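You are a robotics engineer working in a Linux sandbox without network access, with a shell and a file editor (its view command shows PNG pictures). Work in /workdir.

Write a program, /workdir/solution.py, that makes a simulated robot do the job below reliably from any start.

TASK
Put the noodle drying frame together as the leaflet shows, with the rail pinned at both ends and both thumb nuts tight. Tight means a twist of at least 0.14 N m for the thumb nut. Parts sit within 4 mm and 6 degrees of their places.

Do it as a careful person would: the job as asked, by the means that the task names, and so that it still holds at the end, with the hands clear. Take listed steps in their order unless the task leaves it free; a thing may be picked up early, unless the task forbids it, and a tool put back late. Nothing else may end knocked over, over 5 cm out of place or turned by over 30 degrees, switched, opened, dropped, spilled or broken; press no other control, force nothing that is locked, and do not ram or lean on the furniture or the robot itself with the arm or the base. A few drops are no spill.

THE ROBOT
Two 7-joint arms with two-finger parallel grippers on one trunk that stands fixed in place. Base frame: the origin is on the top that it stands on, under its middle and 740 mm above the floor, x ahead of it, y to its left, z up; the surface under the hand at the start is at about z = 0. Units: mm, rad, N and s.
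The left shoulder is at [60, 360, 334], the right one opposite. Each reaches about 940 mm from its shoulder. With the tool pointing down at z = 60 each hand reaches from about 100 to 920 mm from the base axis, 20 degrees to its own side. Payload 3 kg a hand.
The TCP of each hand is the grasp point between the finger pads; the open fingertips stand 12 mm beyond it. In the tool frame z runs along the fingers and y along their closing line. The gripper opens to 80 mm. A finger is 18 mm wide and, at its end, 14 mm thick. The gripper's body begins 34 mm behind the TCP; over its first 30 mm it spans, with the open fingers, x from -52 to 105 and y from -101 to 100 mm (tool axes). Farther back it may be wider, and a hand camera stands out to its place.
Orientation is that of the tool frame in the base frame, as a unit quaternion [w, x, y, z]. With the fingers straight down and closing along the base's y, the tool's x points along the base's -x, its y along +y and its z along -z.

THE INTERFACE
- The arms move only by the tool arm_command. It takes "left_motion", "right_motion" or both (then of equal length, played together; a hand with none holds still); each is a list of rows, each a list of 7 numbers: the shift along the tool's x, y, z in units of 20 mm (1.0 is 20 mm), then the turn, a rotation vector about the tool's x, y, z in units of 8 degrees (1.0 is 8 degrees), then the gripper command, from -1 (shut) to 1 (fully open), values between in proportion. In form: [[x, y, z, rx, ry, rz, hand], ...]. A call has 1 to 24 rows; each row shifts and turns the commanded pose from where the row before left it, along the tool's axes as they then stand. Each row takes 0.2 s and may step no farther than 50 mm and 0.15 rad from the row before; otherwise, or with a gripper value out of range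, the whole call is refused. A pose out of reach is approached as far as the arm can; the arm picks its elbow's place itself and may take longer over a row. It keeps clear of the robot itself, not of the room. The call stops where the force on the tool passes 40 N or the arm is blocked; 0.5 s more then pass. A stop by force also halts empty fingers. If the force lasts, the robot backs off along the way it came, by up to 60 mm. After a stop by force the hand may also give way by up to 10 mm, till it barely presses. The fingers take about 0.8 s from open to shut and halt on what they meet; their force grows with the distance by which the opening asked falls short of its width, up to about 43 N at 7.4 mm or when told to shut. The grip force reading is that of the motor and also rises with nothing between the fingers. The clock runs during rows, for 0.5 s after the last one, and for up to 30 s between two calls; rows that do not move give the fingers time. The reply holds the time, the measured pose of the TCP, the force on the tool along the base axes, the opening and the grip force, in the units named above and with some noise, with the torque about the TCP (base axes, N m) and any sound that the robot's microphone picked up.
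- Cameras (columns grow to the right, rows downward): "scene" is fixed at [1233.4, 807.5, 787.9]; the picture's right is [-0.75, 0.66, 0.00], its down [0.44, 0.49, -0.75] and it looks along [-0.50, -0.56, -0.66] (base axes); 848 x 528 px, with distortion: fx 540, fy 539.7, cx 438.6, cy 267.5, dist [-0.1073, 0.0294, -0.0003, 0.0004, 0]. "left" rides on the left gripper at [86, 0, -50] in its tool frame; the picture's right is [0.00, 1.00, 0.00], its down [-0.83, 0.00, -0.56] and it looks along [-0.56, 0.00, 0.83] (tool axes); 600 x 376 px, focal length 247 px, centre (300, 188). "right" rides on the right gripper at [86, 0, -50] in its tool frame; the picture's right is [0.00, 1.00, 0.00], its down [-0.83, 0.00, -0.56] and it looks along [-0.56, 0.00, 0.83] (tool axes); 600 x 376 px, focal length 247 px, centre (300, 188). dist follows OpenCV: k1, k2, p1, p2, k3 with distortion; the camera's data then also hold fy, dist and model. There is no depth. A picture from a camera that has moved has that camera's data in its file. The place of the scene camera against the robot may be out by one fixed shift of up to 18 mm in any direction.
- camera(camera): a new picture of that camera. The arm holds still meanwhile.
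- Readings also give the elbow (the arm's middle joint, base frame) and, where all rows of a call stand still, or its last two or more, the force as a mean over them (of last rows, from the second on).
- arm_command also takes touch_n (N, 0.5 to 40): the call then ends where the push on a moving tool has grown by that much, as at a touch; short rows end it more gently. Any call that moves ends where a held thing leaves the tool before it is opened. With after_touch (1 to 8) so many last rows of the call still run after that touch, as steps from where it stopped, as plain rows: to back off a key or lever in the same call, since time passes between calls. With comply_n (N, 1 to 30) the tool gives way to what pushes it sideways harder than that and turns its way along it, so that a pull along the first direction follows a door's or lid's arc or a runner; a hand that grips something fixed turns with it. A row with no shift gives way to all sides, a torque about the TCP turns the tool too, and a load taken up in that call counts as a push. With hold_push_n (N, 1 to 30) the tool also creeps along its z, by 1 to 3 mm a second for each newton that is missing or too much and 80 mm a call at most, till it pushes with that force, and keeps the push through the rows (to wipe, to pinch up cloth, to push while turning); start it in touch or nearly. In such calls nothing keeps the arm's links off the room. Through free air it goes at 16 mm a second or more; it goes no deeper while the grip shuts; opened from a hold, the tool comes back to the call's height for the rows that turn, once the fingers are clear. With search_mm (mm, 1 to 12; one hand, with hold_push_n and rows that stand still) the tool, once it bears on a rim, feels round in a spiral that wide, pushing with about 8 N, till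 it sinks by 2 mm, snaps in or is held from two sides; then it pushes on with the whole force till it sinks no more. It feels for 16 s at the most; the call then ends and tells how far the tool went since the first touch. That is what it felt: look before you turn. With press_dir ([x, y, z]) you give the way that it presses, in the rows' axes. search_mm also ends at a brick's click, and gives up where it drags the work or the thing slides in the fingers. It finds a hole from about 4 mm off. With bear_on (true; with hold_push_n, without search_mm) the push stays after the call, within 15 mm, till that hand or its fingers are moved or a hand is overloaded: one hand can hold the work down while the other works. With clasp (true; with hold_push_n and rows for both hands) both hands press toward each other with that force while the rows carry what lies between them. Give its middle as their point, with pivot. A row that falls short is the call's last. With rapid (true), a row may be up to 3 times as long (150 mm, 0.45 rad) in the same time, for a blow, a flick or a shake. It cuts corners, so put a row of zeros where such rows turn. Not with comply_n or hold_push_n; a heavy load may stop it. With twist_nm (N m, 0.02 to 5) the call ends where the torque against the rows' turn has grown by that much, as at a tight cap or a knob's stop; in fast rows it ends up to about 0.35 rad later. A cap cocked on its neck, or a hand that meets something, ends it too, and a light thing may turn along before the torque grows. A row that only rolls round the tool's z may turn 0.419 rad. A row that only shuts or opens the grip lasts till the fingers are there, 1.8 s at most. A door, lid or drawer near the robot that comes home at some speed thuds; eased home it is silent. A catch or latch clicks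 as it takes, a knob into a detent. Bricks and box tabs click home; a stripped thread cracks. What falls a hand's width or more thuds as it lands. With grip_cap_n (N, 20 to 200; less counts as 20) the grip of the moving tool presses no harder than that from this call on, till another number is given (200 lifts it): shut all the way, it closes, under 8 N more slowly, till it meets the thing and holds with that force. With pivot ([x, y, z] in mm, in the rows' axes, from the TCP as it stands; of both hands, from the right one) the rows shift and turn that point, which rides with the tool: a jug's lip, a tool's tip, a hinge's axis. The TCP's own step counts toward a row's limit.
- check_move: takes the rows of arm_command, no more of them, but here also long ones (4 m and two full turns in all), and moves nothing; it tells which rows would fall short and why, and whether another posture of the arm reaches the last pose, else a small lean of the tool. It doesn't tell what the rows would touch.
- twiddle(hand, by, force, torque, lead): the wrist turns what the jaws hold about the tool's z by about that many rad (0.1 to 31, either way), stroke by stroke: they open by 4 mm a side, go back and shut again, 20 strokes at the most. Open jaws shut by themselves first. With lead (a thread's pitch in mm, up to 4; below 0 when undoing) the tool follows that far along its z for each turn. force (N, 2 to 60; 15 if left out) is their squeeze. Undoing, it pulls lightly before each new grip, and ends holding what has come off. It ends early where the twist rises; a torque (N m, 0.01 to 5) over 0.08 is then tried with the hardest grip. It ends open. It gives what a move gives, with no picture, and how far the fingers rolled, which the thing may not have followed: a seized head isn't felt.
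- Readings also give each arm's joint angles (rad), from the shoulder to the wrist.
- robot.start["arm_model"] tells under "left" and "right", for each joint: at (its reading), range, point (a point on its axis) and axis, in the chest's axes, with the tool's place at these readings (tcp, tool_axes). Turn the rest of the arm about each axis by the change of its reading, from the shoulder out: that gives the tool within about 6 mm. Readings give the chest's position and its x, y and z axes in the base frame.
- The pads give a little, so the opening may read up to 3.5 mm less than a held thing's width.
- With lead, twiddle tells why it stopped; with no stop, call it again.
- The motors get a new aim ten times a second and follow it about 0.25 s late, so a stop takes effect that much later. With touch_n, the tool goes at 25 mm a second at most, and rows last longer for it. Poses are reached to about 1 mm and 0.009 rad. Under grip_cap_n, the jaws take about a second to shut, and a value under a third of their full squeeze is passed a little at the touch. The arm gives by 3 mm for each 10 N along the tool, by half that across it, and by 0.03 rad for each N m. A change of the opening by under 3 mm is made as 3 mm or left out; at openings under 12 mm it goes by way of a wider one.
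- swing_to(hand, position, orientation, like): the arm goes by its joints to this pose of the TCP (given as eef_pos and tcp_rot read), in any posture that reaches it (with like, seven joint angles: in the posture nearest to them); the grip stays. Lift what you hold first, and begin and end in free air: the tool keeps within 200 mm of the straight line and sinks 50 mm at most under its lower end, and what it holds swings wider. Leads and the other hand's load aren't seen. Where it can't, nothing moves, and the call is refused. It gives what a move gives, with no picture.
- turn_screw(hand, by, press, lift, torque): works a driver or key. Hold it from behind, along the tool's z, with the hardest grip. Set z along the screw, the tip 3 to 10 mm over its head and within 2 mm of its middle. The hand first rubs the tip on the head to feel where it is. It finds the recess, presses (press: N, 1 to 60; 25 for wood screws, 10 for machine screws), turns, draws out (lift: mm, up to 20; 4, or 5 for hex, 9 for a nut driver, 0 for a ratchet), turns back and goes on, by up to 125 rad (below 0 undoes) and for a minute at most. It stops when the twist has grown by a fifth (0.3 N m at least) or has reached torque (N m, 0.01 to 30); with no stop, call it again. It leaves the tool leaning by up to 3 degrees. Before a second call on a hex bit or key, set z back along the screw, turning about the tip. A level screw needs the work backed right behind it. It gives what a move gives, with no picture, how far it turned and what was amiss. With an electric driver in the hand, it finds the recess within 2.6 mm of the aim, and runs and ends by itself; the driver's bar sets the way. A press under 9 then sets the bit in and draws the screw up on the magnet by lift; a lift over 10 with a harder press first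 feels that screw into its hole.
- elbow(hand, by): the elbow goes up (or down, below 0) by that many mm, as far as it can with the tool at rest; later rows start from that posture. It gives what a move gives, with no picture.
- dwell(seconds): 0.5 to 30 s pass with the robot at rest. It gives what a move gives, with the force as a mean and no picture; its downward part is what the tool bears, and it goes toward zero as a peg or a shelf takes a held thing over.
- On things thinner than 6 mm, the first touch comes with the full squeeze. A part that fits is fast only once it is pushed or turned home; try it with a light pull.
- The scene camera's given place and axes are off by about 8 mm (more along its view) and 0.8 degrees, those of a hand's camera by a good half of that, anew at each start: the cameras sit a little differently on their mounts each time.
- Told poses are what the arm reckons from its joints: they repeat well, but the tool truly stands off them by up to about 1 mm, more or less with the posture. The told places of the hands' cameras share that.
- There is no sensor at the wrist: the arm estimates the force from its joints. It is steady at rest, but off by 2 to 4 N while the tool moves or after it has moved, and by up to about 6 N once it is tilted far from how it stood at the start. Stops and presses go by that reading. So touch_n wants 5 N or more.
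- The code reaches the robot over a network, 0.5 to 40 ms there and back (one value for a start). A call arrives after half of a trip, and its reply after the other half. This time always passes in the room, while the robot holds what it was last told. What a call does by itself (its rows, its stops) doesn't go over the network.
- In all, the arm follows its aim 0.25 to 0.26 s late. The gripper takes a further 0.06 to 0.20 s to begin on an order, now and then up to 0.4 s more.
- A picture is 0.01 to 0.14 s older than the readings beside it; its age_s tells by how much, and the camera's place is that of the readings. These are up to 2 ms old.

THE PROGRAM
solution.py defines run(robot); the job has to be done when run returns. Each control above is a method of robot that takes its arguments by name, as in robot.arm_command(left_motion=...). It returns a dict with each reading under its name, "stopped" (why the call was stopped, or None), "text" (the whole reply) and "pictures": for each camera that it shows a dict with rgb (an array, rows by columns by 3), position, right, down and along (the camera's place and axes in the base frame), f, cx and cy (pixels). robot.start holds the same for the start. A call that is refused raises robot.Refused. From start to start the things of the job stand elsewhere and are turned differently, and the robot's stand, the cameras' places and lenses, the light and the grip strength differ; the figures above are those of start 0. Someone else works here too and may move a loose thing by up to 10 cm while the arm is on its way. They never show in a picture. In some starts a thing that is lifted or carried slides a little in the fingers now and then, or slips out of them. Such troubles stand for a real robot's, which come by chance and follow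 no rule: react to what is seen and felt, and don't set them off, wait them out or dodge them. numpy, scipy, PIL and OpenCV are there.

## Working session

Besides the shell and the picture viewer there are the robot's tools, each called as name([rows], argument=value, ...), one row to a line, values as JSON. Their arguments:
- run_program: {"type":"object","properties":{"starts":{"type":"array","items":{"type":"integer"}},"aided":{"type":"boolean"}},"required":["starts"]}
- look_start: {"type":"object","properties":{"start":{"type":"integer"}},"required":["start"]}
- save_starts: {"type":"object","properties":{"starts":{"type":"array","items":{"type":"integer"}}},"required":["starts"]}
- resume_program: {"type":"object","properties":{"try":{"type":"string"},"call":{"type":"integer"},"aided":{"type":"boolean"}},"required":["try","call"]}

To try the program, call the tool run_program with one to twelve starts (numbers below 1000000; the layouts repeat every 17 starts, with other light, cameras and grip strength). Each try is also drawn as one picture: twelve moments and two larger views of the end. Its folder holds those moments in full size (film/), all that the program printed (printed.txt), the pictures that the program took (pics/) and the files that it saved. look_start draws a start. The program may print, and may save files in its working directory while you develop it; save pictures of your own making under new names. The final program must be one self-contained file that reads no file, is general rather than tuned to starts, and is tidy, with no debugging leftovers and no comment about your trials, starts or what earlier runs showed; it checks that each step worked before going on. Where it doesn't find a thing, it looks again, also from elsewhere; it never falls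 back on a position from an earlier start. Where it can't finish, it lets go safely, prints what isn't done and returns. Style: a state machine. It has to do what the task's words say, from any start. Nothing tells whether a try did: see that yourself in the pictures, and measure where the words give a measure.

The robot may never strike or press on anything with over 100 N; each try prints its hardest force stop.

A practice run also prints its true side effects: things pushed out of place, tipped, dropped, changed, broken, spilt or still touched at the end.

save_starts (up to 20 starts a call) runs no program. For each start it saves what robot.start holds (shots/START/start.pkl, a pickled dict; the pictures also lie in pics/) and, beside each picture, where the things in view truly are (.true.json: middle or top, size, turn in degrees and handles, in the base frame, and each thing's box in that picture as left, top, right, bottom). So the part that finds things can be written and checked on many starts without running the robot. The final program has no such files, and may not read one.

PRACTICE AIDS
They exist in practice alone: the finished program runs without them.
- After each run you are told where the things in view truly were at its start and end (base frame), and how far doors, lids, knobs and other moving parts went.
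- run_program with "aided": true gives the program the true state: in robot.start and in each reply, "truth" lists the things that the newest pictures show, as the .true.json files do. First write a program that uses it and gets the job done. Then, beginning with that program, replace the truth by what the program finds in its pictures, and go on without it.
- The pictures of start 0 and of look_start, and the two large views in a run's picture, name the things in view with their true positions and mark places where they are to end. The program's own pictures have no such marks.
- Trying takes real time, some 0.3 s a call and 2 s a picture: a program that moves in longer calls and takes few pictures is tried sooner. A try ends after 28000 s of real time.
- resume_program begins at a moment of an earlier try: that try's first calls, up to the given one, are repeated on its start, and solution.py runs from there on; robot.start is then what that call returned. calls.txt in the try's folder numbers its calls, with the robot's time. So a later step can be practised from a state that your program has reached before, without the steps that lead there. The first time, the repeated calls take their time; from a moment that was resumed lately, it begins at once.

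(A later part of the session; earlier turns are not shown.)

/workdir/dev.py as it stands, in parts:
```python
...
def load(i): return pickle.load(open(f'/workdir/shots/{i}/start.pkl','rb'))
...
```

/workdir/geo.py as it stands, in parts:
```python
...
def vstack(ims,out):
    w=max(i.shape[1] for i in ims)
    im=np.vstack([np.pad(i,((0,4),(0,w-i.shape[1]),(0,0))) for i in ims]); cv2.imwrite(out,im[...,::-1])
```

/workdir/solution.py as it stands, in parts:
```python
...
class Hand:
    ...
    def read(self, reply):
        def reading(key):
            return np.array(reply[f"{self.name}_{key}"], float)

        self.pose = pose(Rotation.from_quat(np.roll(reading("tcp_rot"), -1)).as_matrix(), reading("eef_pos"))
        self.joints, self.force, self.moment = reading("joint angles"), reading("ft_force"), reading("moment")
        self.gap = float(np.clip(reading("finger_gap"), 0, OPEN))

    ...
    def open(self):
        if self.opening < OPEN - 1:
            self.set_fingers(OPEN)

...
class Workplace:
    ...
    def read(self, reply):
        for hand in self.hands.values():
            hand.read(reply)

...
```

run_program(starts=[1038,1039,1040,1041,1042,1043,1044,1045,1046,1047,1048,1049], aided=false)

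```text
start 1038: the program ran to its end; ended at 1317 s after 687 calls; force stops 0; side effects: none; picture: runs/053_start1038/film.png
truly, at the start (base frame, mm): frame plank middle [630.0, 128.0, 14.0], turned 84.0 degrees; frame upright middle [630.0, 364.0, 8.0], turned -6.0 degrees; notched arm middle [683.0, 531.0, 11.0], turned 98.0 degrees; locking pin middle [844.0, 123.0, 24.0], turned -23.0 degrees; frame upright middle [736.0, 450.0, 8.0], turned 1.0 degrees; notched arm middle [718.0, 643.0, 11.0], turned -103.0 degrees; locking pin middle [831.0, 294.0, 24.0], turned -75.0 degrees; frame rail middle [751.0, 101.0, 10.0], turned 87.0 degrees; drying rod middle [587.0, -319.0, 16.0], turned 179.0 degrees; drying rod middle [588.0, -279.0, 16.0], turned 179.0 degrees; drying rod middle [589.0, -235.0, 16.0], turned 179.0 degrees; drying rod middle [590.0, -193.0, 16.0], turned 179.0 degrees; drying rod middle [591.0, -151.0, 16.0], turned 179.0 degrees; drying rod middle [592.0, -109.0, 16.0], turned 179.0 degrees; thumb nut middle [836.0, -82.0, 8.0], turned 78.0 degrees; thumb nut middle [801.0, 71.0, 8.0], turned -14.0 degrees
truly, at the end (base frame, mm): frame plank middle [632.0, 128.0, 14.0], turned 84.0 degrees; frame upright middle [620.0, 13.0, 118.0], turned -97.0 degrees; notched arm middle [620.0, 13.0, 209.0], turned 84.0 degrees; locking pin middle [618.0, -6.0, 101.0], turned 111.0 degrees; frame upright middle [643.0, 242.0, 118.0], turned -96.0 degrees; notched arm middle [643.0, 242.0, 209.0], turned -96.0 degrees; locking pin middle [645.0, 260.0, 101.0], turned -106.0 degrees; frame rail middle [631.0, 127.0, 97.0], turned 84.0 degrees; drying rod middle [540.0, 137.0, 217.0], turned -96.0 degrees; drying rod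 middle [570.0, 134.0, 217.0], turned -96.0 degrees; drying rod middle [600.0, 130.0, 217.0], turned 84.0 degrees; drying rod middle [664.0, 125.0, 217.0], turned -96.0 degrees; drying rod middle [693.0, 122.0, 217.0], turned -96.0 degrees; drying rod middle [723.0, 118.0, 217.0], turned -96.0 degrees; thumb nut middle [620.0, 13.0, 228.0], turned 25.0 degrees; thumb nut middle [643.0, 242.0, 228.0], turned 55.0 degrees
Trouble: something has been moved.
The frame is together.

start 1039: the program ran to its end; ended at 1180 s after 639 calls; force stops 0; side effects: none; picture: runs/053_start1039/film.png
truly, at the start (base frame, mm): frame plank middle [645.0, 156.0, 14.0], turned 82.0 degrees; frame upright middle [691.0, 377.0, 8.0], turned 0.0 degrees; notched arm middle [739.0, 521.0, 11.0], turned -87.0 degrees; locking pin middle [817.0, 202.0, 26.0], turned 90.0 degrees; frame upright middle [690.0, 448.0, 8.0], turned 3.0 degrees; notched arm middle [617.0, 631.0, 11.0], turned 87.0 degrees; locking pin middle [850.0, 311.0, 24.0], turned 171.0 degrees; frame rail middle [762.0, 149.0, 10.0], turned 87.0 degrees; drying rod middle [691.0, -308.0, 16.0], turned 175.0 degrees; drying rod middle [694.0, -268.0, 16.0], turned 175.0 degrees; drying rod middle [699.0, -224.0, 16.0], turned 175.0 degrees; drying rod middle [703.0, -183.0, 16.0], turned 175.0 degrees; drying rod middle [707.0, -141.0, 16.0], turned 175.0 degrees; drying rod middle [711.0, -99.0, 16.0], turned 175.0 degrees; thumb nut middle [747.0, -43.0, 8.0], turned -110.0 degrees; thumb nut middle [833.0, 67.0, 8.0], turned -143.0 degrees
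truly, at the end (base frame, mm): frame plank middle [645.0, 155.0, 14.0], turned 82.0 degrees; frame upright middle [631.0, 41.0, 118.0], turned -98.0 degrees; notched arm middle [660.0, 270.0, 209.0], turned -98.0 degrees; locking pin middle [628.0, 23.0, 101.0], turned -103.0 degrees; frame upright middle [660.0, 269.0, 118.0], turned -98.0 degrees; notched arm middle [631.0, 41.0, 209.0], turned 82.0 degrees; locking pin middle [662.0, 288.0, 101.0], turned 132.0 degrees; frame rail middle [646.0, 155.0, 97.0], turned 83.0 degrees; drying rod middle [677.0, 150.0, 217.0], turned 83.0 degrees; drying rod middle [737.0, 143.0, 217.0], turned 83.0 degrees; drying rod middle [614.0, 160.0, 217.0], turned -98.0 degrees; drying rod middle [585.0, 164.0, 217.0], turned -97.0 degrees; drying rod middle [707.0, 147.0, 217.0], turned -97.0 degrees; drying rod middle [554.0, 167.0, 217.0], turned -98.0 degrees; thumb nut middle [660.0, 269.0, 228.0], turned -58.0 degrees; thumb nut middle [631.0, 41.0, 228.0], turned -46.0 degrees
The frame is together.

start 1040: the program ran to its end; ended at 1223 s after 639 calls; force stops 0; side effects: none; picture: runs/053_start1040/film.png
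truly, at the start (base frame, mm): frame plank middle [563.0, 115.0, 14.0], turned -94.0 degrees; frame upright middle [735.0, 324.0, 8.0], turned 4.0 degrees; notched arm middle [648.0, 491.0, 11.0], turned 81.0 degrees; locking pin middle [811.0, 72.0, 24.0], turned -95.0 degrees; frame upright middle [705.0, 407.0, 8.0], turned -1.0 degrees; notched arm middle [736.0, 644.0, 11.0], turned -25.0 degrees; locking pin middle [807.0, 256.0, 24.0], turned 110.0 degrees; frame rail middle [729.0, 111.0, 10.0], turned -94.0 degrees; drying rod middle [635.0, -354.0, 16.0], turned 167.0 degrees; drying rod middle [643.0, -315.0, 16.0], turned 167.0 degrees; drying rod middle [653.0, -272.0, 16.0], turned 167.0 degrees; drying rod middle [662.0, -231.0, 16.0], turned 167.0 degrees; drying rod middle [671.0, -190.0, 16.0], turned 167.0 degrees; drying rod middle [681.0, -149.0, 16.0], turned 167.0 degrees; thumb nut middle [814.0, -42.0, 8.0], turned 158.0 degrees; thumb nut middle [830.0, 15.0, 8.0], turned -40.0 degrees
truly, at the end (base frame, mm): frame plank middle [564.0, 115.0, 14.0], turned -95.0 degrees; frame upright middle [573.0, 230.0, 118.0], turned -96.0 degrees; notched arm middle [574.0, 230.0, 209.0], turned 85.0 degrees; frame upright middle [555.0, 1.0, 118.0], turned -95.0 degrees; notched arm middle [555.0, 0.0, 209.0], turned -95.0 degrees; locking pin middle [552.0, -18.0, 101.0], turned -94.0 degrees; frame rail middle [564.0, 115.0, 97.0], turned -95.0 degrees; drying rod middle [626.0, 109.0, 217.0], turned -95.0 degrees; drying rod middle [503.0, 120.0, 217.0], turned -95.0 degrees; drying rod middle [533.0, 116.0, 217.0], turned -95.0 degrees; drying rod middle [596.0, 112.0, 217.0], turned -95.0 degrees; drying rod middle [656.0, 107.0, 217.0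], turned -95.0 degrees; drying rod middle [472.0, 121.0, 217.0], turned -95.0 degrees; thumb nut middle [555.0, 1.0, 228.0], turned 18.0 degrees; thumb nut middle [573.0, 230.0, 228.0], turned -89.0 degrees
Trouble: something has been moved.
The frame is together.

start 1041: the program ran to its end; ended at 1592 s after 869 calls; force stops 0; side effects: none; picture: runs/053_start1041/film.png
truly, at the start (base frame, mm): frame plank middle [385.0, -127.0, 14.0], turned -84.0 degrees; frame upright middle [439.0, 116.0, 8.0], turned 13.0 degrees; notched arm middle [420.0, 272.0, 11.0], turned 90.0 degrees; locking pin middle [519.0, 45.0, 24.0], turned -21.0 degrees; frame upright middle [447.0, 207.0, 8.0], turned 6.0 degrees; notched arm middle [288.0, 415.0, 11.0], turned 105.0 degrees; locking pin middle [598.0, 114.0, 24.0], turned -104.0 degrees; frame rail middle [502.0, -160.0, 10.0], turned 90.0 degrees; drying rod middle [425.0, -568.0, 16.0], turned -179.0 degrees; drying rod middle [424.0, -529.0, 16.0], turned -179.0 degrees; drying rod middle [423.0, -485.0, 16.0], turned -179.0 degrees; drying rod middle [422.0, -443.0, 16.0], turned -179.0 degrees; drying rod middle [421.0, -401.0, 16.0], turned -179.0 degrees; drying rod middle [420.0, -359.0, 16.0], turned -179.0 degrees; thumb nut middle [583.0, -216.0, 8.0], turned 2.0 degrees; thumb nut middle [584.0, -148.0, 8.0], turned -72.0 degrees
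truly, at the end (base frame, mm): frame plank middle [384.0, -127.0, 14.0], turned -84.0 degrees; frame upright middle [396.0, -241.0, 118.0], turned -84.0 degrees; notched arm middle [372.0, -12.0, 209.0], turned 96.0 degrees; locking pin middle [371.0, 8.0, 101.0], turned 161.0 degrees; frame upright middle [372.0, -12.0, 118.0], turned -84.0 degrees; notched arm middle [396.0, -242.0, 209.0], turned -84.0 degrees; locking pin middle [397.0, -258.0, 101.0], turned -118.0 degrees; frame rail middle [384.0, -125.0, 97.0], turned -84.0 degrees; drying rod middle [445.0, -119.0, 217.0], turned -84.0 degrees; drying rod middle [416.0, -125.0, 217.0], turned -84.0 degrees; drying rod middle [476.0, -118.0, 217.0], turned 96.0 degrees; drying rod middle [353.0, -131.0, 217.0], turned -84.0 degrees; drying rod middle [293.0, -136.0, 217.0], turned -84.0 degrees; drying rod middle [323.0, -135.0, 217.0], turned -84.0 degrees; thumb nut middle [372.0, -12.0, 228.0], turned 39.0 degrees; thumb nut middle [396.0, -241.0, 228.0], turned -123.0 degrees
Trouble: the nut has slipped out of the fingers.
Trouble: the rail has slipped out of the fingers.
Trouble: the rail does not lie as it was thought to.
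Trouble: no clear way for the right arm.
The frame is together.

start 1042: the program ran to its end; ended at 1304 s after 683 calls; force stops 0; side effects: none; picture: runs/053_start1042/film.png
truly, at the start (base frame, mm): frame plank middle [591.0, 135.0, 14.0], turned 104.0 degrees; frame upright middle [687.0, 360.0, 8.0], turned 9.0 degrees; notched arm middle [843.0, 459.0, 11.0], turned -176.0 degrees; locking pin middle [777.0, 270.0, 24.0], turned 166.0 degrees; frame upright middle [660.0, 474.0, 8.0], turned 0.0 degrees; notched arm middle [631.0, 707.0, 11.0], turned -165.0 degrees; locking pin middle [879.0, 316.0, 24.0], turned -168.0 degrees; frame rail middle [726.0, 143.0, 10.0], turned 87.0 degrees; drying rod middle [646.0, -307.0, 16.0], turned 169.0 degrees; drying rod middle [654.0, -268.0, 16.0], turned 169.0 degrees; drying rod middle [662.0, -225.0, 16.0], turned 169.0 degrees; drying rod middle [671.0, -183.0, 16.0], turned 169.0 degrees; drying rod middle [679.0, -142.0, 16.0], turned 169.0 degrees; drying rod middle [687.0, -101.0, 16.0], turned 169.0 degrees; thumb nut middle [778.0, 138.0, 8.0], turned -87.0 degrees; thumb nut middle [803.0, 59.0, 8.0], turned 100.0 degrees
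truly, at the end (base frame, mm): frame plank middle [591.0, 136.0, 14.0], turned 104.0 degrees; frame upright middle [619.0, 24.0, 118.0], turned -76.0 degrees; notched arm middle [619.0, 24.0, 209.0], turned 104.0 degrees; frame upright middle [563.0, 248.0, 118.0], turned -76.0 degrees; notched arm middle [563.0, 248.0, 209.0], turned 104.0 degrees; locking pin middle [624.0, 4.0, 101.0], turned 75.0 degrees; frame rail middle [592.0, 134.0, 97.0], turned 104.0 degrees; drying rod middle [651.0, 151.0, 217.0], turned -76.0 degrees; drying rod middle [561.0, 128.0, 217.0], turned -76.0 degrees; drying rod middle [680.0, 158.0, 217.0], turned 104.0 degrees; drying rod middle [532.0, 120.0, 217.0], turned -76.0 degrees; drying rod middle [622.0, 144.0, 217.0], turned 104.0 degrees; drying rod middle [502.0, 114.0, 217.0], turned -76.0 degrees; thumb nut middle [563.0, 248.0, 228.0], turned -84.0 degrees; thumb nut middle [619.0, 24.0, 228.0], turned 130.0 degrees
Trouble: the nut has slipped out of the fingers.
The frame is together.

start 1043: the program ran to its end; ended at 1337 s after 696 calls; force stops 0; side effects: none; picture: runs/053_start1043/film.png
truly, at the start (base frame, mm): frame plank middle [643.0, 164.0, 14.0], turned 97.0 degrees; frame upright middle [672.0, 366.0, 8.0], turned 5.0 degrees; notched arm middle [682.0, 545.0, 11.0], turned 95.0 degrees; locking pin middle [860.0, 127.0, 24.0], turned 61.0 degrees; frame upright middle [703.0, 453.0, 8.0], turned -3.0 degrees; notched arm middle [523.0, 675.0, 11.0], turned -136.0 degrees; locking pin middle [813.0, 303.0, 24.0], turned 20.0 degrees; frame rail middle [755.0, 142.0, 10.0], turned 89.0 degrees; drying rod middle [657.0, -324.0, 16.0], turned 178.0 degrees; drying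 rod middle [659.0, -284.0, 16.0], turned 178.0 degrees; drying rod middle [661.0, -240.0, 16.0], turned 178.0 degrees; drying rod middle [663.0, -198.0, 16.0], turned 178.0 degrees; drying rod middle [665.0, -156.0, 16.0], turned 178.0 degrees; drying rod middle [666.0, -114.0, 16.0], turned 178.0 degrees; thumb nut middle [822.0, -23.0, 8.0], turned 51.0 degrees; thumb nut middle [806.0, 98.0, 8.0], turned 103.0 degrees
truly, at the end (base frame, mm): frame plank middle [644.0, 165.0, 14.0], turned 98.0 degrees; frame upright middle [659.0, 51.0, 118.0], turned -83.0 degrees; notched arm middle [629.0, 279.0, 209.0], turned 98.0 degrees; locking pin middle [662.0, 32.0, 101.0], turned 156.0 degrees; frame upright middle [628.0, 279.0, 118.0], turned -83.0 degrees; notched arm middle [659.0, 51.0, 209.0], turned 98.0 degrees; frame rail middle [644.0, 164.0, 97.0], turned 98.0 degrees; drying rod middle [552.0, 153.0, 217.0], turned 98.0 degrees; drying rod middle [613.0, 162.0, 217.0], turned -82.0 degrees; drying rod middle [676.0, 169.0, 217.0], turned -82.0 degrees; drying rod middle [583.0, 156.0, 217.0], turned -82.0 degrees; drying rod middle [735.0, 178.0, 217.0], turned -82.0 degrees; drying rod middle [706.0, 173.0, 217.0], turned -82.0 degrees; thumb nut middle [659.0, 51.0, 228.0], turned 141.0 degrees; thumb nut middle [628.0, 279.0, 228.0], turned 179.0 degrees
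Trouble: the fingers missed the nut.
The frame is together.

start 1044: the program ran to its end; ended at 1251 s after 649 calls; force stops 0; side effects: none; picture: runs/053_start1044/film.png
truly, at the start (base frame, mm): frame plank middle [642.0, 236.0, 14.0], turned 95.0 degrees; frame upright middle [706.0, 456.0, 8.0], turned 8.0 degrees; notched arm middle [563.0, 627.0, 11.0], turned -87.0 degrees; locking pin middle [834.0, 284.0, 26.0], turned 88.0 degrees; frame upright middle [663.0, 536.0, 8.0], turned -1.0 degrees; notched arm middle [743.0, 758.0, 11.0], turned -51.0 degrees; locking pin middle [850.0, 431.0, 24.0], turned -169.0 degrees; frame rail middle [743.0, 231.0, 10.0], turned 89.0 degrees; drying rod middle [660.0, -216.0, 16.0], turned 164.0 degrees; drying rod middle [671.0, -178.0, 16.0], turned 164.0 degrees; drying rod middle [684.0, -136.0, 16.0], turned 164.0 degrees; drying rod middle [696.0, -95.0, 16.0], turned 164.0 degrees; drying rod middle [708.0, -55.0, 16.0], turned 164.0 degrees; drying rod middle [720.0, -15.0, 16.0], turned 164.0 degrees; thumb nut middle [790.0, 115.0, 8.0], turned 39.0 degrees; thumb nut middle [833.0, 179.0, 8.0], turned -165.0 degrees
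truly, at the end (base frame, mm): frame plank middle [643.0, 237.0, 14.0], turned 95.0 degrees; frame upright middle [634.0, 351.0, 118.0], turned -86.0 degrees; notched arm middle [634.0, 352.0, 209.0], turned -85.0 degrees; locking pin middle [653.0, 101.0, 101.0], turned -101.0 degrees; frame upright middle [652.0, 122.0, 118.0], turned -86.0 degrees; notched arm middle [652.0, 122.0, 209.0], turned -86.0 degrees; frame rail middle [643.0, 234.0, 97.0], turned 95.0 degrees; drying rod middle [551.0, 229.0, 217.0], turned 95.0 degrees; drying rod middle [582.0, 231.0, 217.0], turned -86.0 degrees; drying rod middle [611.0, 234.0, 217.0], turned -85.0 degrees; drying rod middle [675.0, 239.0, 217.0], turned -86.0 degrees; drying rod middle [705.0, 242.0, 217.0], turned 94.0 degrees; drying rod middle [735.0, 245.0, 217.0], turned 95.0 degrees; thumb nut middle [634.0, 352.0, 228.0], turned 56.0 degrees; thumb nut middle [652.0, 122.0, 228.0], turned 169.0 degrees
Trouble: the arm has slipped out of the fingers.
The frame is together.

start 1045: the program ran to its end; ended at 1306 s after 669 calls; force stops 0; side effects: none; picture: runs/053_start1045/film.png
truly, at the start (base frame, mm): frame plank middle [623.0, 222.0, 14.0], turned 98.0 degrees; frame upright middle [690.0, 470.0, 8.0], turned 3.0 degrees; notched arm middle [649.0, 626.0, 11.0], turned 88.0 degrees; locking pin middle [832.0, 237.0, 24.0], turned 133.0 degrees; frame upright middle [711.0, 539.0, 8.0], turned 3.0 degrees; notched arm middle [619.0, 743.0, 11.0], turned -86.0 degrees; locking pin middle [858.0, 438.0, 24.0], turned 147.0 degrees; frame rail middle [745.0, 251.0, 10.0], turned 92.0 degrees; drying rod middle [714.0, -210.0, 16.0], turned -167.0 degrees; drying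 rod middle [705.0, -171.0, 16.0], turned -167.0 degrees; drying rod middle [696.0, -128.0, 16.0], turned -167.0 degrees; drying rod middle [686.0, -87.0, 16.0], turned -167.0 degrees; drying rod middle [677.0, -46.0, 16.0], turned -167.0 degrees; drying rod middle [668.0, -5.0, 16.0], turned -167.0 degrees; thumb nut middle [820.0, 77.0, 8.0], turned -46.0 degrees; thumb nut middle [860.0, 169.0, 8.0], turned -103.0 degrees
truly, at the end (base frame, mm): frame plank middle [625.0, 223.0, 14.0], turned 98.0 degrees; frame upright middle [640.0, 109.0, 118.0], turned -83.0 degrees; notched arm middle [610.0, 337.0, 209.0], turned 97.0 degrees; locking pin middle [643.0, 89.0, 101.0], turned -52.0 degrees; frame upright middle [610.0, 337.0, 118.0], turned -83.0 degrees; notched arm middle [641.0, 109.0, 209.0], turned -83.0 degrees; locking pin middle [608.0, 354.0, 101.0], turned 119.0 degrees; frame rail middle [626.0, 221.0, 97.0], turned 98.0 degrees; drying rod middle [534.0, 213.0, 217.0], turned -82.0 degrees; drying rod middle [563.0, 216.0, 217.0], turned -82.0 degrees; drying rod middle [716.0, 236.0, 217.0], turned -82.0 degrees; drying rod middle [686.0, 232.0, 217.0], turned -82.0 degrees; drying rod middle [657.0, 229.0, 217.0], turned -82.0 degrees; drying rod middle [593.0, 218.0, 217.0], turned -82.0 degrees; thumb nut middle [610.0, 337.0, 228.0], turned 51.0 degrees; thumb nut middle [640.0, 109.0, 228.0], turned -36.0 degrees
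Trouble: something has been moved.
Trouble: the upright has slipped out of the fingers.
The frame is together.

start 1046: the program ran to its end; ended at 1301 s after 684 calls; force stops 0; side effects: none; picture: runs/053_start1046/film.png
truly, at the start (base frame, mm): frame plank middle [660.0, 153.0, 14.0], turned -88.0 degrees; frame upright middle [730.0, 363.0, 8.0], turned 9.0 degrees; notched arm middle [638.0, 688.0, 11.0], turned -97.0 degrees; locking pin middle [829.0, 216.0, 26.0], turned 88.0 degrees; frame upright middle [722.0, 441.0, 8.0], turned 6.0 degrees; notched arm middle [722.0, 567.0, 11.0], turned -82.0 degrees; locking pin middle [793.0, 221.0, 24.0], turned -88.0 degrees; frame rail middle [750.0, 150.0, 10.0], turned 90.0 degrees; drying rod middle [711.0, -301.0, 16.0], turned -172.0 degrees; drying rod middle [705.0, -262.0, 16.0], turned -172.0 degrees; drying rod middle [698.0, -218.0, 16.0], turned -172.0 degrees; drying rod middle [692.0, -176.0, 16.0], turned -172.0 degrees; drying rod middle [686.0, -135.0, 16.0], turned -172.0 degrees; drying rod middle [680.0, -93.0, 16.0], turned -172.0 degrees; thumb nut middle [838.0, 78.0, 8.0], turned 150.0 degrees; thumb nut middle [791.0, 160.0, 8.0], turned 80.0 degrees
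truly, at the end (base frame, mm): frame plank middle [661.0, 153.0, 14.0], turned -88.0 degrees; frame upright middle [665.0, 38.0, 118.0], turned -88.0 degrees; notched arm middle [665.0, 37.0, 209.0], turned -88.0 degrees; locking pin middle [665.0, 20.0, 101.0], turned -141.0 degrees; frame upright middle [658.0, 268.0, 118.0], turned -88.0 degrees; notched arm middle [658.0, 268.0, 209.0], turned -88.0 degrees; locking pin middle [656.0, 287.0, 101.0], turned -85.0 degrees; frame rail middle [661.0, 154.0, 97.0], turned 92.0 degrees; drying rod middle [629.0, 153.0, 217.0], turned -88.0 degrees; drying rod middle [600.0, 152.0, 217.0], turned -88.0 degrees; drying rod middle [569.0, 150.0, 217.0], turned -88.0 degrees; drying rod middle [694.0, 153.0, 217.0], turned -88.0 degrees; drying rod middle [753.0, 155.0, 217.0], turned -88.0 degrees; drying rod middle [723.0, 154.0, 217.0], turned -88.0 degrees; thumb nut middle [665.0, 38.0, 228.0], turned -120.0 degrees; thumb nut middle [658.0, 268.0, 228.0], turned 141.0 degrees
The frame is together.

start 1047: the program ran to its end; ended at 1311 s after 717 calls; force stops 0; side effects: none; picture: runs/053_start1047/film.png
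truly, at the start (base frame, mm): frame plank middle [640.0, 273.0, 14.0], turned 93.0 degrees; frame upright middle [658.0, 476.0, 8.0], turned -2.0 degrees; notched arm middle [725.0, 629.0, 11.0], turned 98.0 degrees; locking pin middle [834.0, 208.0, 24.0], turned 168.0 degrees; frame upright middle [698.0, 556.0, 8.0], turned 6.0 degrees; notched arm middle [680.0, 787.0, 11.0], turned -85.0 degrees; locking pin middle [871.0, 313.0, 24.0], turned -140.0 degrees; frame rail middle [741.0, 250.0, 10.0], turned 87.0 degrees; drying rod middle [668.0, -209.0, 16.0], turned -163.0 degrees; drying rod middle [657.0, -171.0, 16.0], turned -163.0 degrees; drying rod middle [643.0, -129.0, 16.0], turned -163.0 degrees; drying rod middle [631.0, -89.0, 16.0], turned -163.0 degrees; drying rod middle [618.0, -49.0, 16.0], turned -163.0 degrees; drying rod middle [606.0, -9.0, 16.0], turned -163.0 degrees; thumb nut middle [834.0, 107.0, 8.0], turned 89.0 degrees; thumb nut middle [808.0, 156.0, 8.0], turned -57.0 degrees
truly, at the end (base frame, mm): frame plank middle [642.0, 272.0, 14.0], turned 92.0 degrees; frame upright middle [638.0, 387.0, 118.0], turned -88.0 degrees; notched arm middle [647.0, 158.0, 209.0], turned 92.0 degrees; locking pin middle [647.0, 138.0, 101.0], turned -20.0 degrees; frame upright middle [647.0, 157.0, 118.0], turned -88.0 degrees; notched arm middle [638.0, 387.0, 209.0], turned -88.0 degrees; locking pin middle [637.0, 405.0, 101.0], turned -159.0 degrees; frame rail middle [642.0, 271.0, 97.0], turned -88.0 degrees; drying rod middle [551.0, 269.0, 217.0], turned 92.0 degrees; drying rod middle [580.0, 270.0, 217.0], turned -88.0 degrees; drying rod middle [674.0, 273.0, 217.0], turned -88.0 degrees; drying rod middle [734.0, 275.0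, 217.0], turned -88.0 degrees; drying rod middle [705.0, 274.0, 217.0], turned -88.0 degrees; drying rod middle [611.0, 271.0, 217.0], turned 92.0 degrees; thumb nut middle [638.0, 387.0, 228.0], turned -179.0 degrees; thumb nut middle [647.0, 157.0, 228.0], turned -56.0 degrees
The frame is together.

start 1048: the program ran to its end; ended at 1567 s after 843 calls; force stops 0; side effects: none; picture: runs/053_start1048/film.png
truly, at the start (base frame, mm): frame plank middle [647.0, 83.0, 14.0], turned -86.0 degrees; frame upright middle [642.0, 308.0, 8.0], turned 0.0 degrees; notched arm middle [753.0, 458.0, 11.0], turned -89.0 degrees; locking pin middle [849.0, 233.0, 26.0], turned 106.0 degrees; frame upright middle [757.0, 394.0, 8.0], turned 3.0 degrees; notched arm middle [669.0, 616.0, 11.0], turned 43.0 degrees; locking pin middle [787.0, 290.0, 24.0], turned -64.0 degrees; frame rail middle [750.0, 100.0, 10.0], turned 90.0 degrees; drying rod middle [718.0, -365.0, 16.0], turned -168.0 degrees; drying rod middle [709.0, -326.0, 16.0], turned -168.0 degrees; drying rod middle [700.0, -283.0, 16.0], turned -168.0 degrees; drying rod middle [691.0, -242.0, 16.0], turned -168.0 degrees; drying rod middle [682.0, -201.0, 16.0], turned -168.0 degrees; drying rod middle [673.0, -160.0, 16.0], turned -168.0 degrees; thumb nut middle [840.0, -12.0, 8.0], turned 130.0 degrees; thumb nut middle [792.0, 96.0, 8.0], turned 104.0 degrees
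truly, at the end (base frame, mm): frame plank middle [648.0, 84.0, 14.0], turned -86.0 degrees; frame upright middle [640.0, 199.0, 118.0], turned 94.0 degrees; notched arm middle [640.0, 199.0, 209.0], turned -86.0 degrees; locking pin middle [657.0, -49.0, 101.0], turned -26.0 degrees; frame upright middle [656.0, -31.0, 118.0], turned 93.0 degrees; notched arm middle [656.0, -31.0, 209.0], turned -87.0 degrees; frame rail middle [648.0, 84.0, 97.0], turned 94.0 degrees; drying rod middle [586.0, 78.0, 217.0], turned -86.0 degrees; drying rod middle [679.0, 85.0, 217.0], turned -86.0 degrees; drying rod middle [616.0, 81.0, 217.0], turned -86.0 degrees; drying rod middle [556.0, 77.0, 217.0], turned -86.0 degrees; drying rod middle [709.0, 87.0, 217.0], turned -86.0 degrees; drying rod middle [739.0, 89.0, 217.0], turned -86.0 degrees; thumb nut middle [656.0, -31.0, 228.0], turned -120.0 degrees; thumb nut middle [640.0, 199.0, 228.0], turned 111.0 degrees
Trouble: the upright has slipped out of the fingers.
Trouble: something has been moved.
The frame is together.

start 1049: the program ran to its end; ended at 1145 s after 591 calls; force stops 0; side effects: none; picture: runs/053_start1049/film.png
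truly, at the start (base frame, mm): frame plank middle [573.0, 166.0, 14.0], turned -102.0 degrees; frame upright middle [693.0, 375.0, 8.0], turned 9.0 degrees; notched arm middle [702.0, 519.0, 11.0], turned 88.0 degrees; locking pin middle [777.0, 228.0, 24.0], turned -174.0 degrees; frame upright middle [690.0, 448.0, 8.0], turned 3.0 degrees; notched arm middle [701.0, 713.0, 11.0], turned 139.0 degrees; locking pin middle [856.0, 272.0, 26.0], turned -103.0 degrees; frame rail middle [712.0, 152.0, 10.0], turned 98.0 degrees; drying rod middle [711.0, -284.0, 16.0], turned -161.0 degrees; drying rod middle [698.0, -247.0, 16.0], turned -161.0 degrees; drying rod middle [683.0, -205.0, 16.0], turned -161.0 degrees; drying rod middle [670.0, -165.0, 16.0], turned -161.0 degrees; drying rod middle [656.0, -125.0, 16.0], turned -161.0 degrees; drying rod middle [643.0, -86.0, 16.0], turned -161.0 degrees; thumb nut middle [825.0, 0.0, 8.0], turned -94.0 degrees; thumb nut middle [778.0, 141.0, 8.0], turned -17.0 degrees
truly, at the end (base frame, mm): frame plank middle [575.0, 167.0, 14.0], turned -102.0 degrees; frame upright middle [551.0, 54.0, 118.0], turned -102.0 degrees; notched arm middle [599.0, 280.0, 209.0], turned 78.0 degrees; frame upright middle [599.0, 279.0, 118.0], turned -102.0 degrees; notched arm middle [551.0, 54.0, 209.0], turned 78.0 degrees; locking pin middle [547.0, 37.0, 101.0], turned 49.0 degrees; frame rail middle [575.0, 167.0, 97.0], turned 78.0 degrees; drying rod middle [606.0, 161.0, 217.0], turned -102.0 degrees; drying rod middle [515.0, 179.0, 217.0], turned -102.0 degrees; drying rod middle [544.0, 173.0, 217.0], turned -102.0 degrees; drying rod middle [485.0, 186.0, 217.0], turned -102.0 degrees; drying rod middle [666.0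, 148.0, 217.0], turned 78.0 degrees; drying rod middle [636.0, 153.0, 217.0], turned -102.0 degrees; thumb nut middle [551.0, 54.0, 228.0], turned 164.0 degrees; thumb nut middle [599.0, 279.0, 228.0], turned 6.0 degrees
The frame is together.
```

```bash
cd /workdir && md5sum solution.py runs/053_start1049/solution.py && cat > t18_.py <<'E'
import numpy as np,glob,json,cv2
D={
1038:((632,128,84),[(620,13,-97),(643,242,-96)],[(620,13,84),(643,242,-96)],[(618,-6),(645,260)],(631,127,84),[(540,137,-96),(570,134,-96),(600,130,84),(664,125,-96),(693,122,-96),(723,118,-96)],[(620,13),(643,242)]),
1039:((645,155,82),[(631,41,-98),(660,269,-98)],[(660,270,-98),(631,41,82)],[(628,23),(662,288)],(646,155,83),[(677,150,83),(737,143,83),(614,160,-98),(585,164,-97),(707,147,-97),(554,167,-98)],[(660,269),(631,41)]),
1040:((564,115,-95),[(573,230,-96),(555,1,-95)],[(574,230,85),(555,0,-95)],[(552,-18)],(564,115,-95),[(626,109,-95),(503,120,-95),(533,116,-95),(596,112,-95),(656,107,-95),(472,121,-95)],[(555,1),(573,230)]),
1041:((384,-127,-84),[(396,-241,-84),(372,-12,-84)],[(372,-12,96),(396,-242,-84)],[(371,8),(397,-258)],(384,-125,-84),[(445,-119,-84),(416,-125,-84),(476,-118,96),(353,-131,-84),(293,-136,-84),(323,-135,-84)],[(372,-12),(396,-241)]),
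1042:((591,136,104),[(619,24,-76),(563,248,-76)],[(619,24,104),(563,248,104)],[(624,4)],(592,134,104),[(651,151,-76),(561,128,-76),(680,158,104),(532,120,-76),(622,144,104),(502,114,-76)],[(563,248),(619,24)]),
1043:((644,165,98),[(659,51,-83),(628,279,-83)],[(629,279,98),(659,51,98)],[(662,32)],(644,164,98),[(552,153,98),(613,162,-82),(676,169,-82),(583,156,-82),(735,178,-82),(706,173,-82)],[(659,51),(628,279)]),
1044:((643,237,95),[(634,351,-86),(652,122,-86)],[(634,352,-85),(652,122,-86)],[(653,101)],(643,234,95),[(551,229,95),(582,231,-86),(611,234,-85),(675,239,-86),(705,242,94),(735,245,95)],[(634,352),(652,122)]),
1045:((625,223,98),[(640,109,-83),(610,337,-83)],[(610,337,97),(641,109,-83)],[(643,89),(608,354)],(626,221,98),[(534,213,-82),(563,216,-82),(716,236,-82),(686,232,-82),(657,229,-82),(593,218,-82)],[(610,337),(640,109)]),
1046:((661,153,-88),[(665,38,-88),(658,268,-88)],[(665,37,-88),(658,268,-88)],[(665,20),(656,287)],(661,154,92),[(629,153,-88),(600,152,-88),(569,150,-88),(694,153,-88),(753,155,-88),(723,154,-88)],[(665,38),(658,268)]),
1047:((642,272,92),[(638,387,-88),(647,157,-88)],[(647,158,92),(638,387,-88)],[(647,138),(637,405)],(642,271,-88),[(551,269,92),(580,270,-88),(674,273,-88),(734,275,-88),(705,274,-88),(611,271,92)],[(638,387),(647,157)]),
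1048:((648,84,-86),[(640,199,94),(656,-31,93)],[(640,199,-86),(656,-31,-87)],[(657,-49)],(648,84,94),[(586,78,-86),(679,85,-86),(616,81,-86),(556,77,-86),(709,87,-86),(739,89,-86)],[(656,-31),(640,199)]),
1049:((575,167,-102),[(551,54,-102),(599,279,-102)],[(599,280,78),(551,54,78)],[(547,37)],(575,167,78),[(606,161,-102),(515,179,-102),(544,173,-102),(485,186,-102),(666,148,78),(636,153,-102)],[(551,54),(599,279)]),
}
cols=[]
for s,(pl,up,arm,pin,rail,rod,nut) in D.items():
    a=np.radians(pl[2]); R=np.array([[np.cos(a),np.sin(a)],[-np.sin(a),np.cos(a)]])
    def err(ps,goals): return max(min(np.linalg.norm(R@(np.array(p[:2])-pl[:2])-g) for g in goals) for p in ps)
    ang=max(abs((p[2]-pl[2]+90)%180-90) for p in up+arm+[rail]+rod)
    e=[(116,0),(-116,0)]
    print(s,'upright %.1f arm %.1f pin %.1f rail %.1f rod %.1f nut %.1f angle %d'%(err(up,e),err(arm,e),err(pin,[(134,0),(-134,0)]),err([rail],[(0,0)]),err(rod,[(0,y) for y in(-92,-62,-32,32,62,92)]),err(nut,e),ang),'twiddles',open(f'runs/053_start{s}/calls.txt').read().count('twiddle'))
    if len(pin)==1:
        fs=[f for f in sorted(glob.glob(f'runs/053_start{s}/pics/*.png'),key=lambda f:int(f.split('/')[-1].split('_')[0])) if 'scene' not in f][-2:]
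        row=[]
        for f in fs:
            c=json.load(open(f[:-3]+'json')); im=cv2.imread(f); u=np.array([np.cos(a),np.sin(a),0])
            ends=[np.array([*pl[:2],112])+k*134*u for k in(1,-1)]; p=min(ends,key=lambda e:np.linalg.norm(e-c['position']))
            d=p-c['position']; z=d@c['along']; px=int(c['cx']+c['f']*(d@c['right'])/z); py=int(c['cy']+c['f']*(d@c['down'])/z)
            pad=cv2.copyMakeBorder(im,70,70,70,70,cv2.BORDER_CONSTANT); crop=cv2.resize(pad[py+25:py+115,px+25:px+115],(230,230),interpolation=cv2.INTER_CUBIC)
            cv2.putText(crop,f'{s} y={p[1]:.0f}',(4,18),0,0.6,(255,255,255),2); row.append(crop)
        cols.append(np.vstack(row))
cv2.imwrite('v/pins.png',np.hstack(cols))
E
python3 t18_.py; grep -n "def tighten" -A28 solution.py; grep -nE "open\(['\"]|LOG|truth|pickle|start [0-9]|aided" solution.py | head
```

```text
2fffc7f0d78d0d67e246dcaf32d508a7  solution.py
2fffc7f0d78d0d67e246dcaf32d508a7  runs/053_start1049/solution.py
1038 upright 1.8 arm 1.8 pin 1.6 rail 1.4 rod 1.4 nut 1.8 angle 1 twiddles 8
1039 upright 2.3 arm 2.3 pin 1.8 rail 1.0 rod 1.4 nut 2.3 angle 1 twiddles 9
1040 upright 1.9 arm 1.2 pin 0.6 rail 0.0 rod 2.0 nut 1.9 angle 1 twiddles 9
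1041 upright 1.4 arm 0.4 pin 2.5 rail 2.0 rod 1.7 nut 1.4 angle 0 twiddles 9
1042 upright 0.6 arm 0.6 pin 2.1 rail 2.2 rod 1.5 nut 0.6 angle 0 twiddles 9
1043 upright 1.4 arm 1.4 pin 0.7 rail 1.0 rod 1.6 nut 1.4 angle 1 twiddles 8
1044 upright 1.9 arm 1.2 pin 3.0 rail 3.0 rod 1.0 nut 1.2 angle 1 twiddles 9
1045 upright 1.4 arm 1.4 pin 2.4 rail 2.2 rod 2.8 nut 1.4 angle 1 twiddles 8
1046 upright 1.4 arm 1.4 pin 1.1 rail 1.0 rod 1.5 nut 1.4 angle 0 twiddles 9
1047 upright 1.3 arm 2.2 pin 1.0 rail 1.0 rod 1.1 nut 1.3 angle 0 twiddles 9
1048 upright 0.7 arm 0.7 pin 0.8 rail 0.0 rod 1.7 nut 0.7 angle 1 twiddles 9
1049 upright 1.5 arm 0.5 pin 1.1 rail 0.0 rod 1.2 nut 1.5 angle 0 twiddles 8
2473:def tighten(place, slot):
2474-    """Turns a nut that is on its stud down till the twist has risen to what is asked again and again:
2475-    twice where the fingers stop at once, four times where they first slide on the nut."""
2476-    plan, nut, stops = reach_for(place, slot), slot.part, 0
2477-    hand = plan.hand
2478-    descend(place, plan)
2479-    for _ in range(12):
2480-        reply = hand.call("twiddle", hand=hand.name, by=4 * np.pi, lead=PITCH, torque=TIGHT)
2481-        hand.aim, hand.opening = hand.pose, hand.gap
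2482-        if hand.gap < plan.width - 5:
2483-            raise Trouble("the fingers have lost the nut")
2484-        rolled = reply.get("fingers rolled", 0.0)
2485-        slot.fill(nut, shift(0, 0, max(0, slot.error()[2] - PITCH * rolled / (2 * np.pi))))
2486-        measure_frame(place, [place.picture("scene"), place.picture(hand.name)], hand)
2487-        stops = stops + 1 if "twist" in (reply["stopped"] or "") else 0
2488-        if stops >= (2 if rolled < 1 else 4) and slot.error()[2] < 3:
2489-            slot.settled = True
2490-            hand.glide(shift(0, 0, RETREAT) @ hand.aim, step=12)
2491-            return
2492-        upright = aligned(hand.aim[:3, 2], -Z) @ hand.aim
2493-        hand.glide(pose(upright[:3, :3], (nut.world() @ plan.grip)[:3, 3]), step=3, rest=1)
2494-    raise Trouble("the nut does not get tight")
2495-
2496-
2497-def thread_rail(place, hand, slot):
2498-    """Slides the held rail through both windows while the other hand watches."""
2499-    part, watcher = hand.load, place.other(hand)
2500-    way = END_FOR_END[bring(place, hand, paths_to(slot))]
2501-
```

View /workdir/v/pins.png

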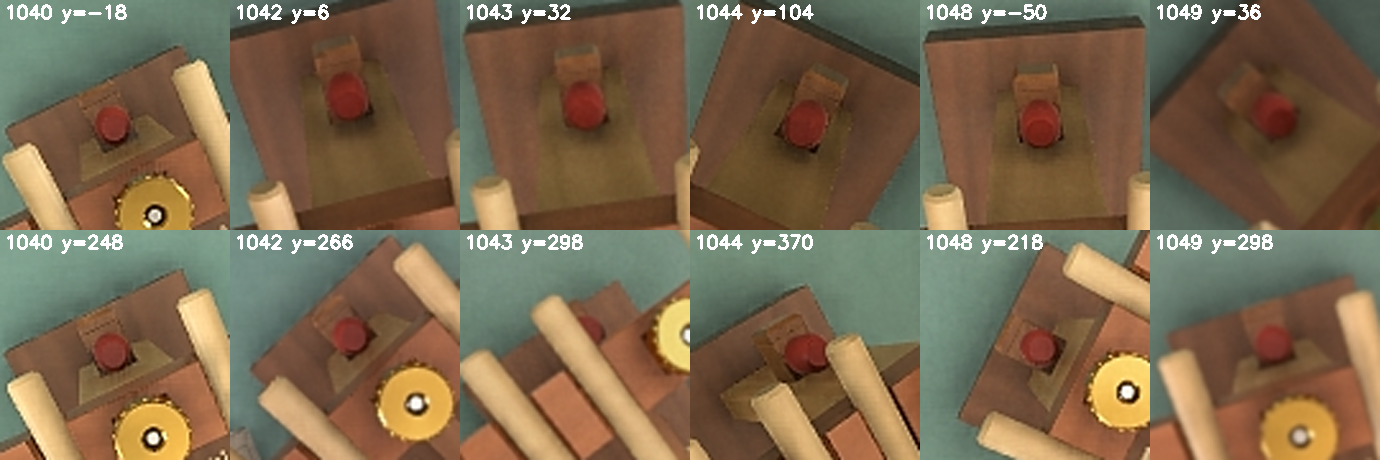

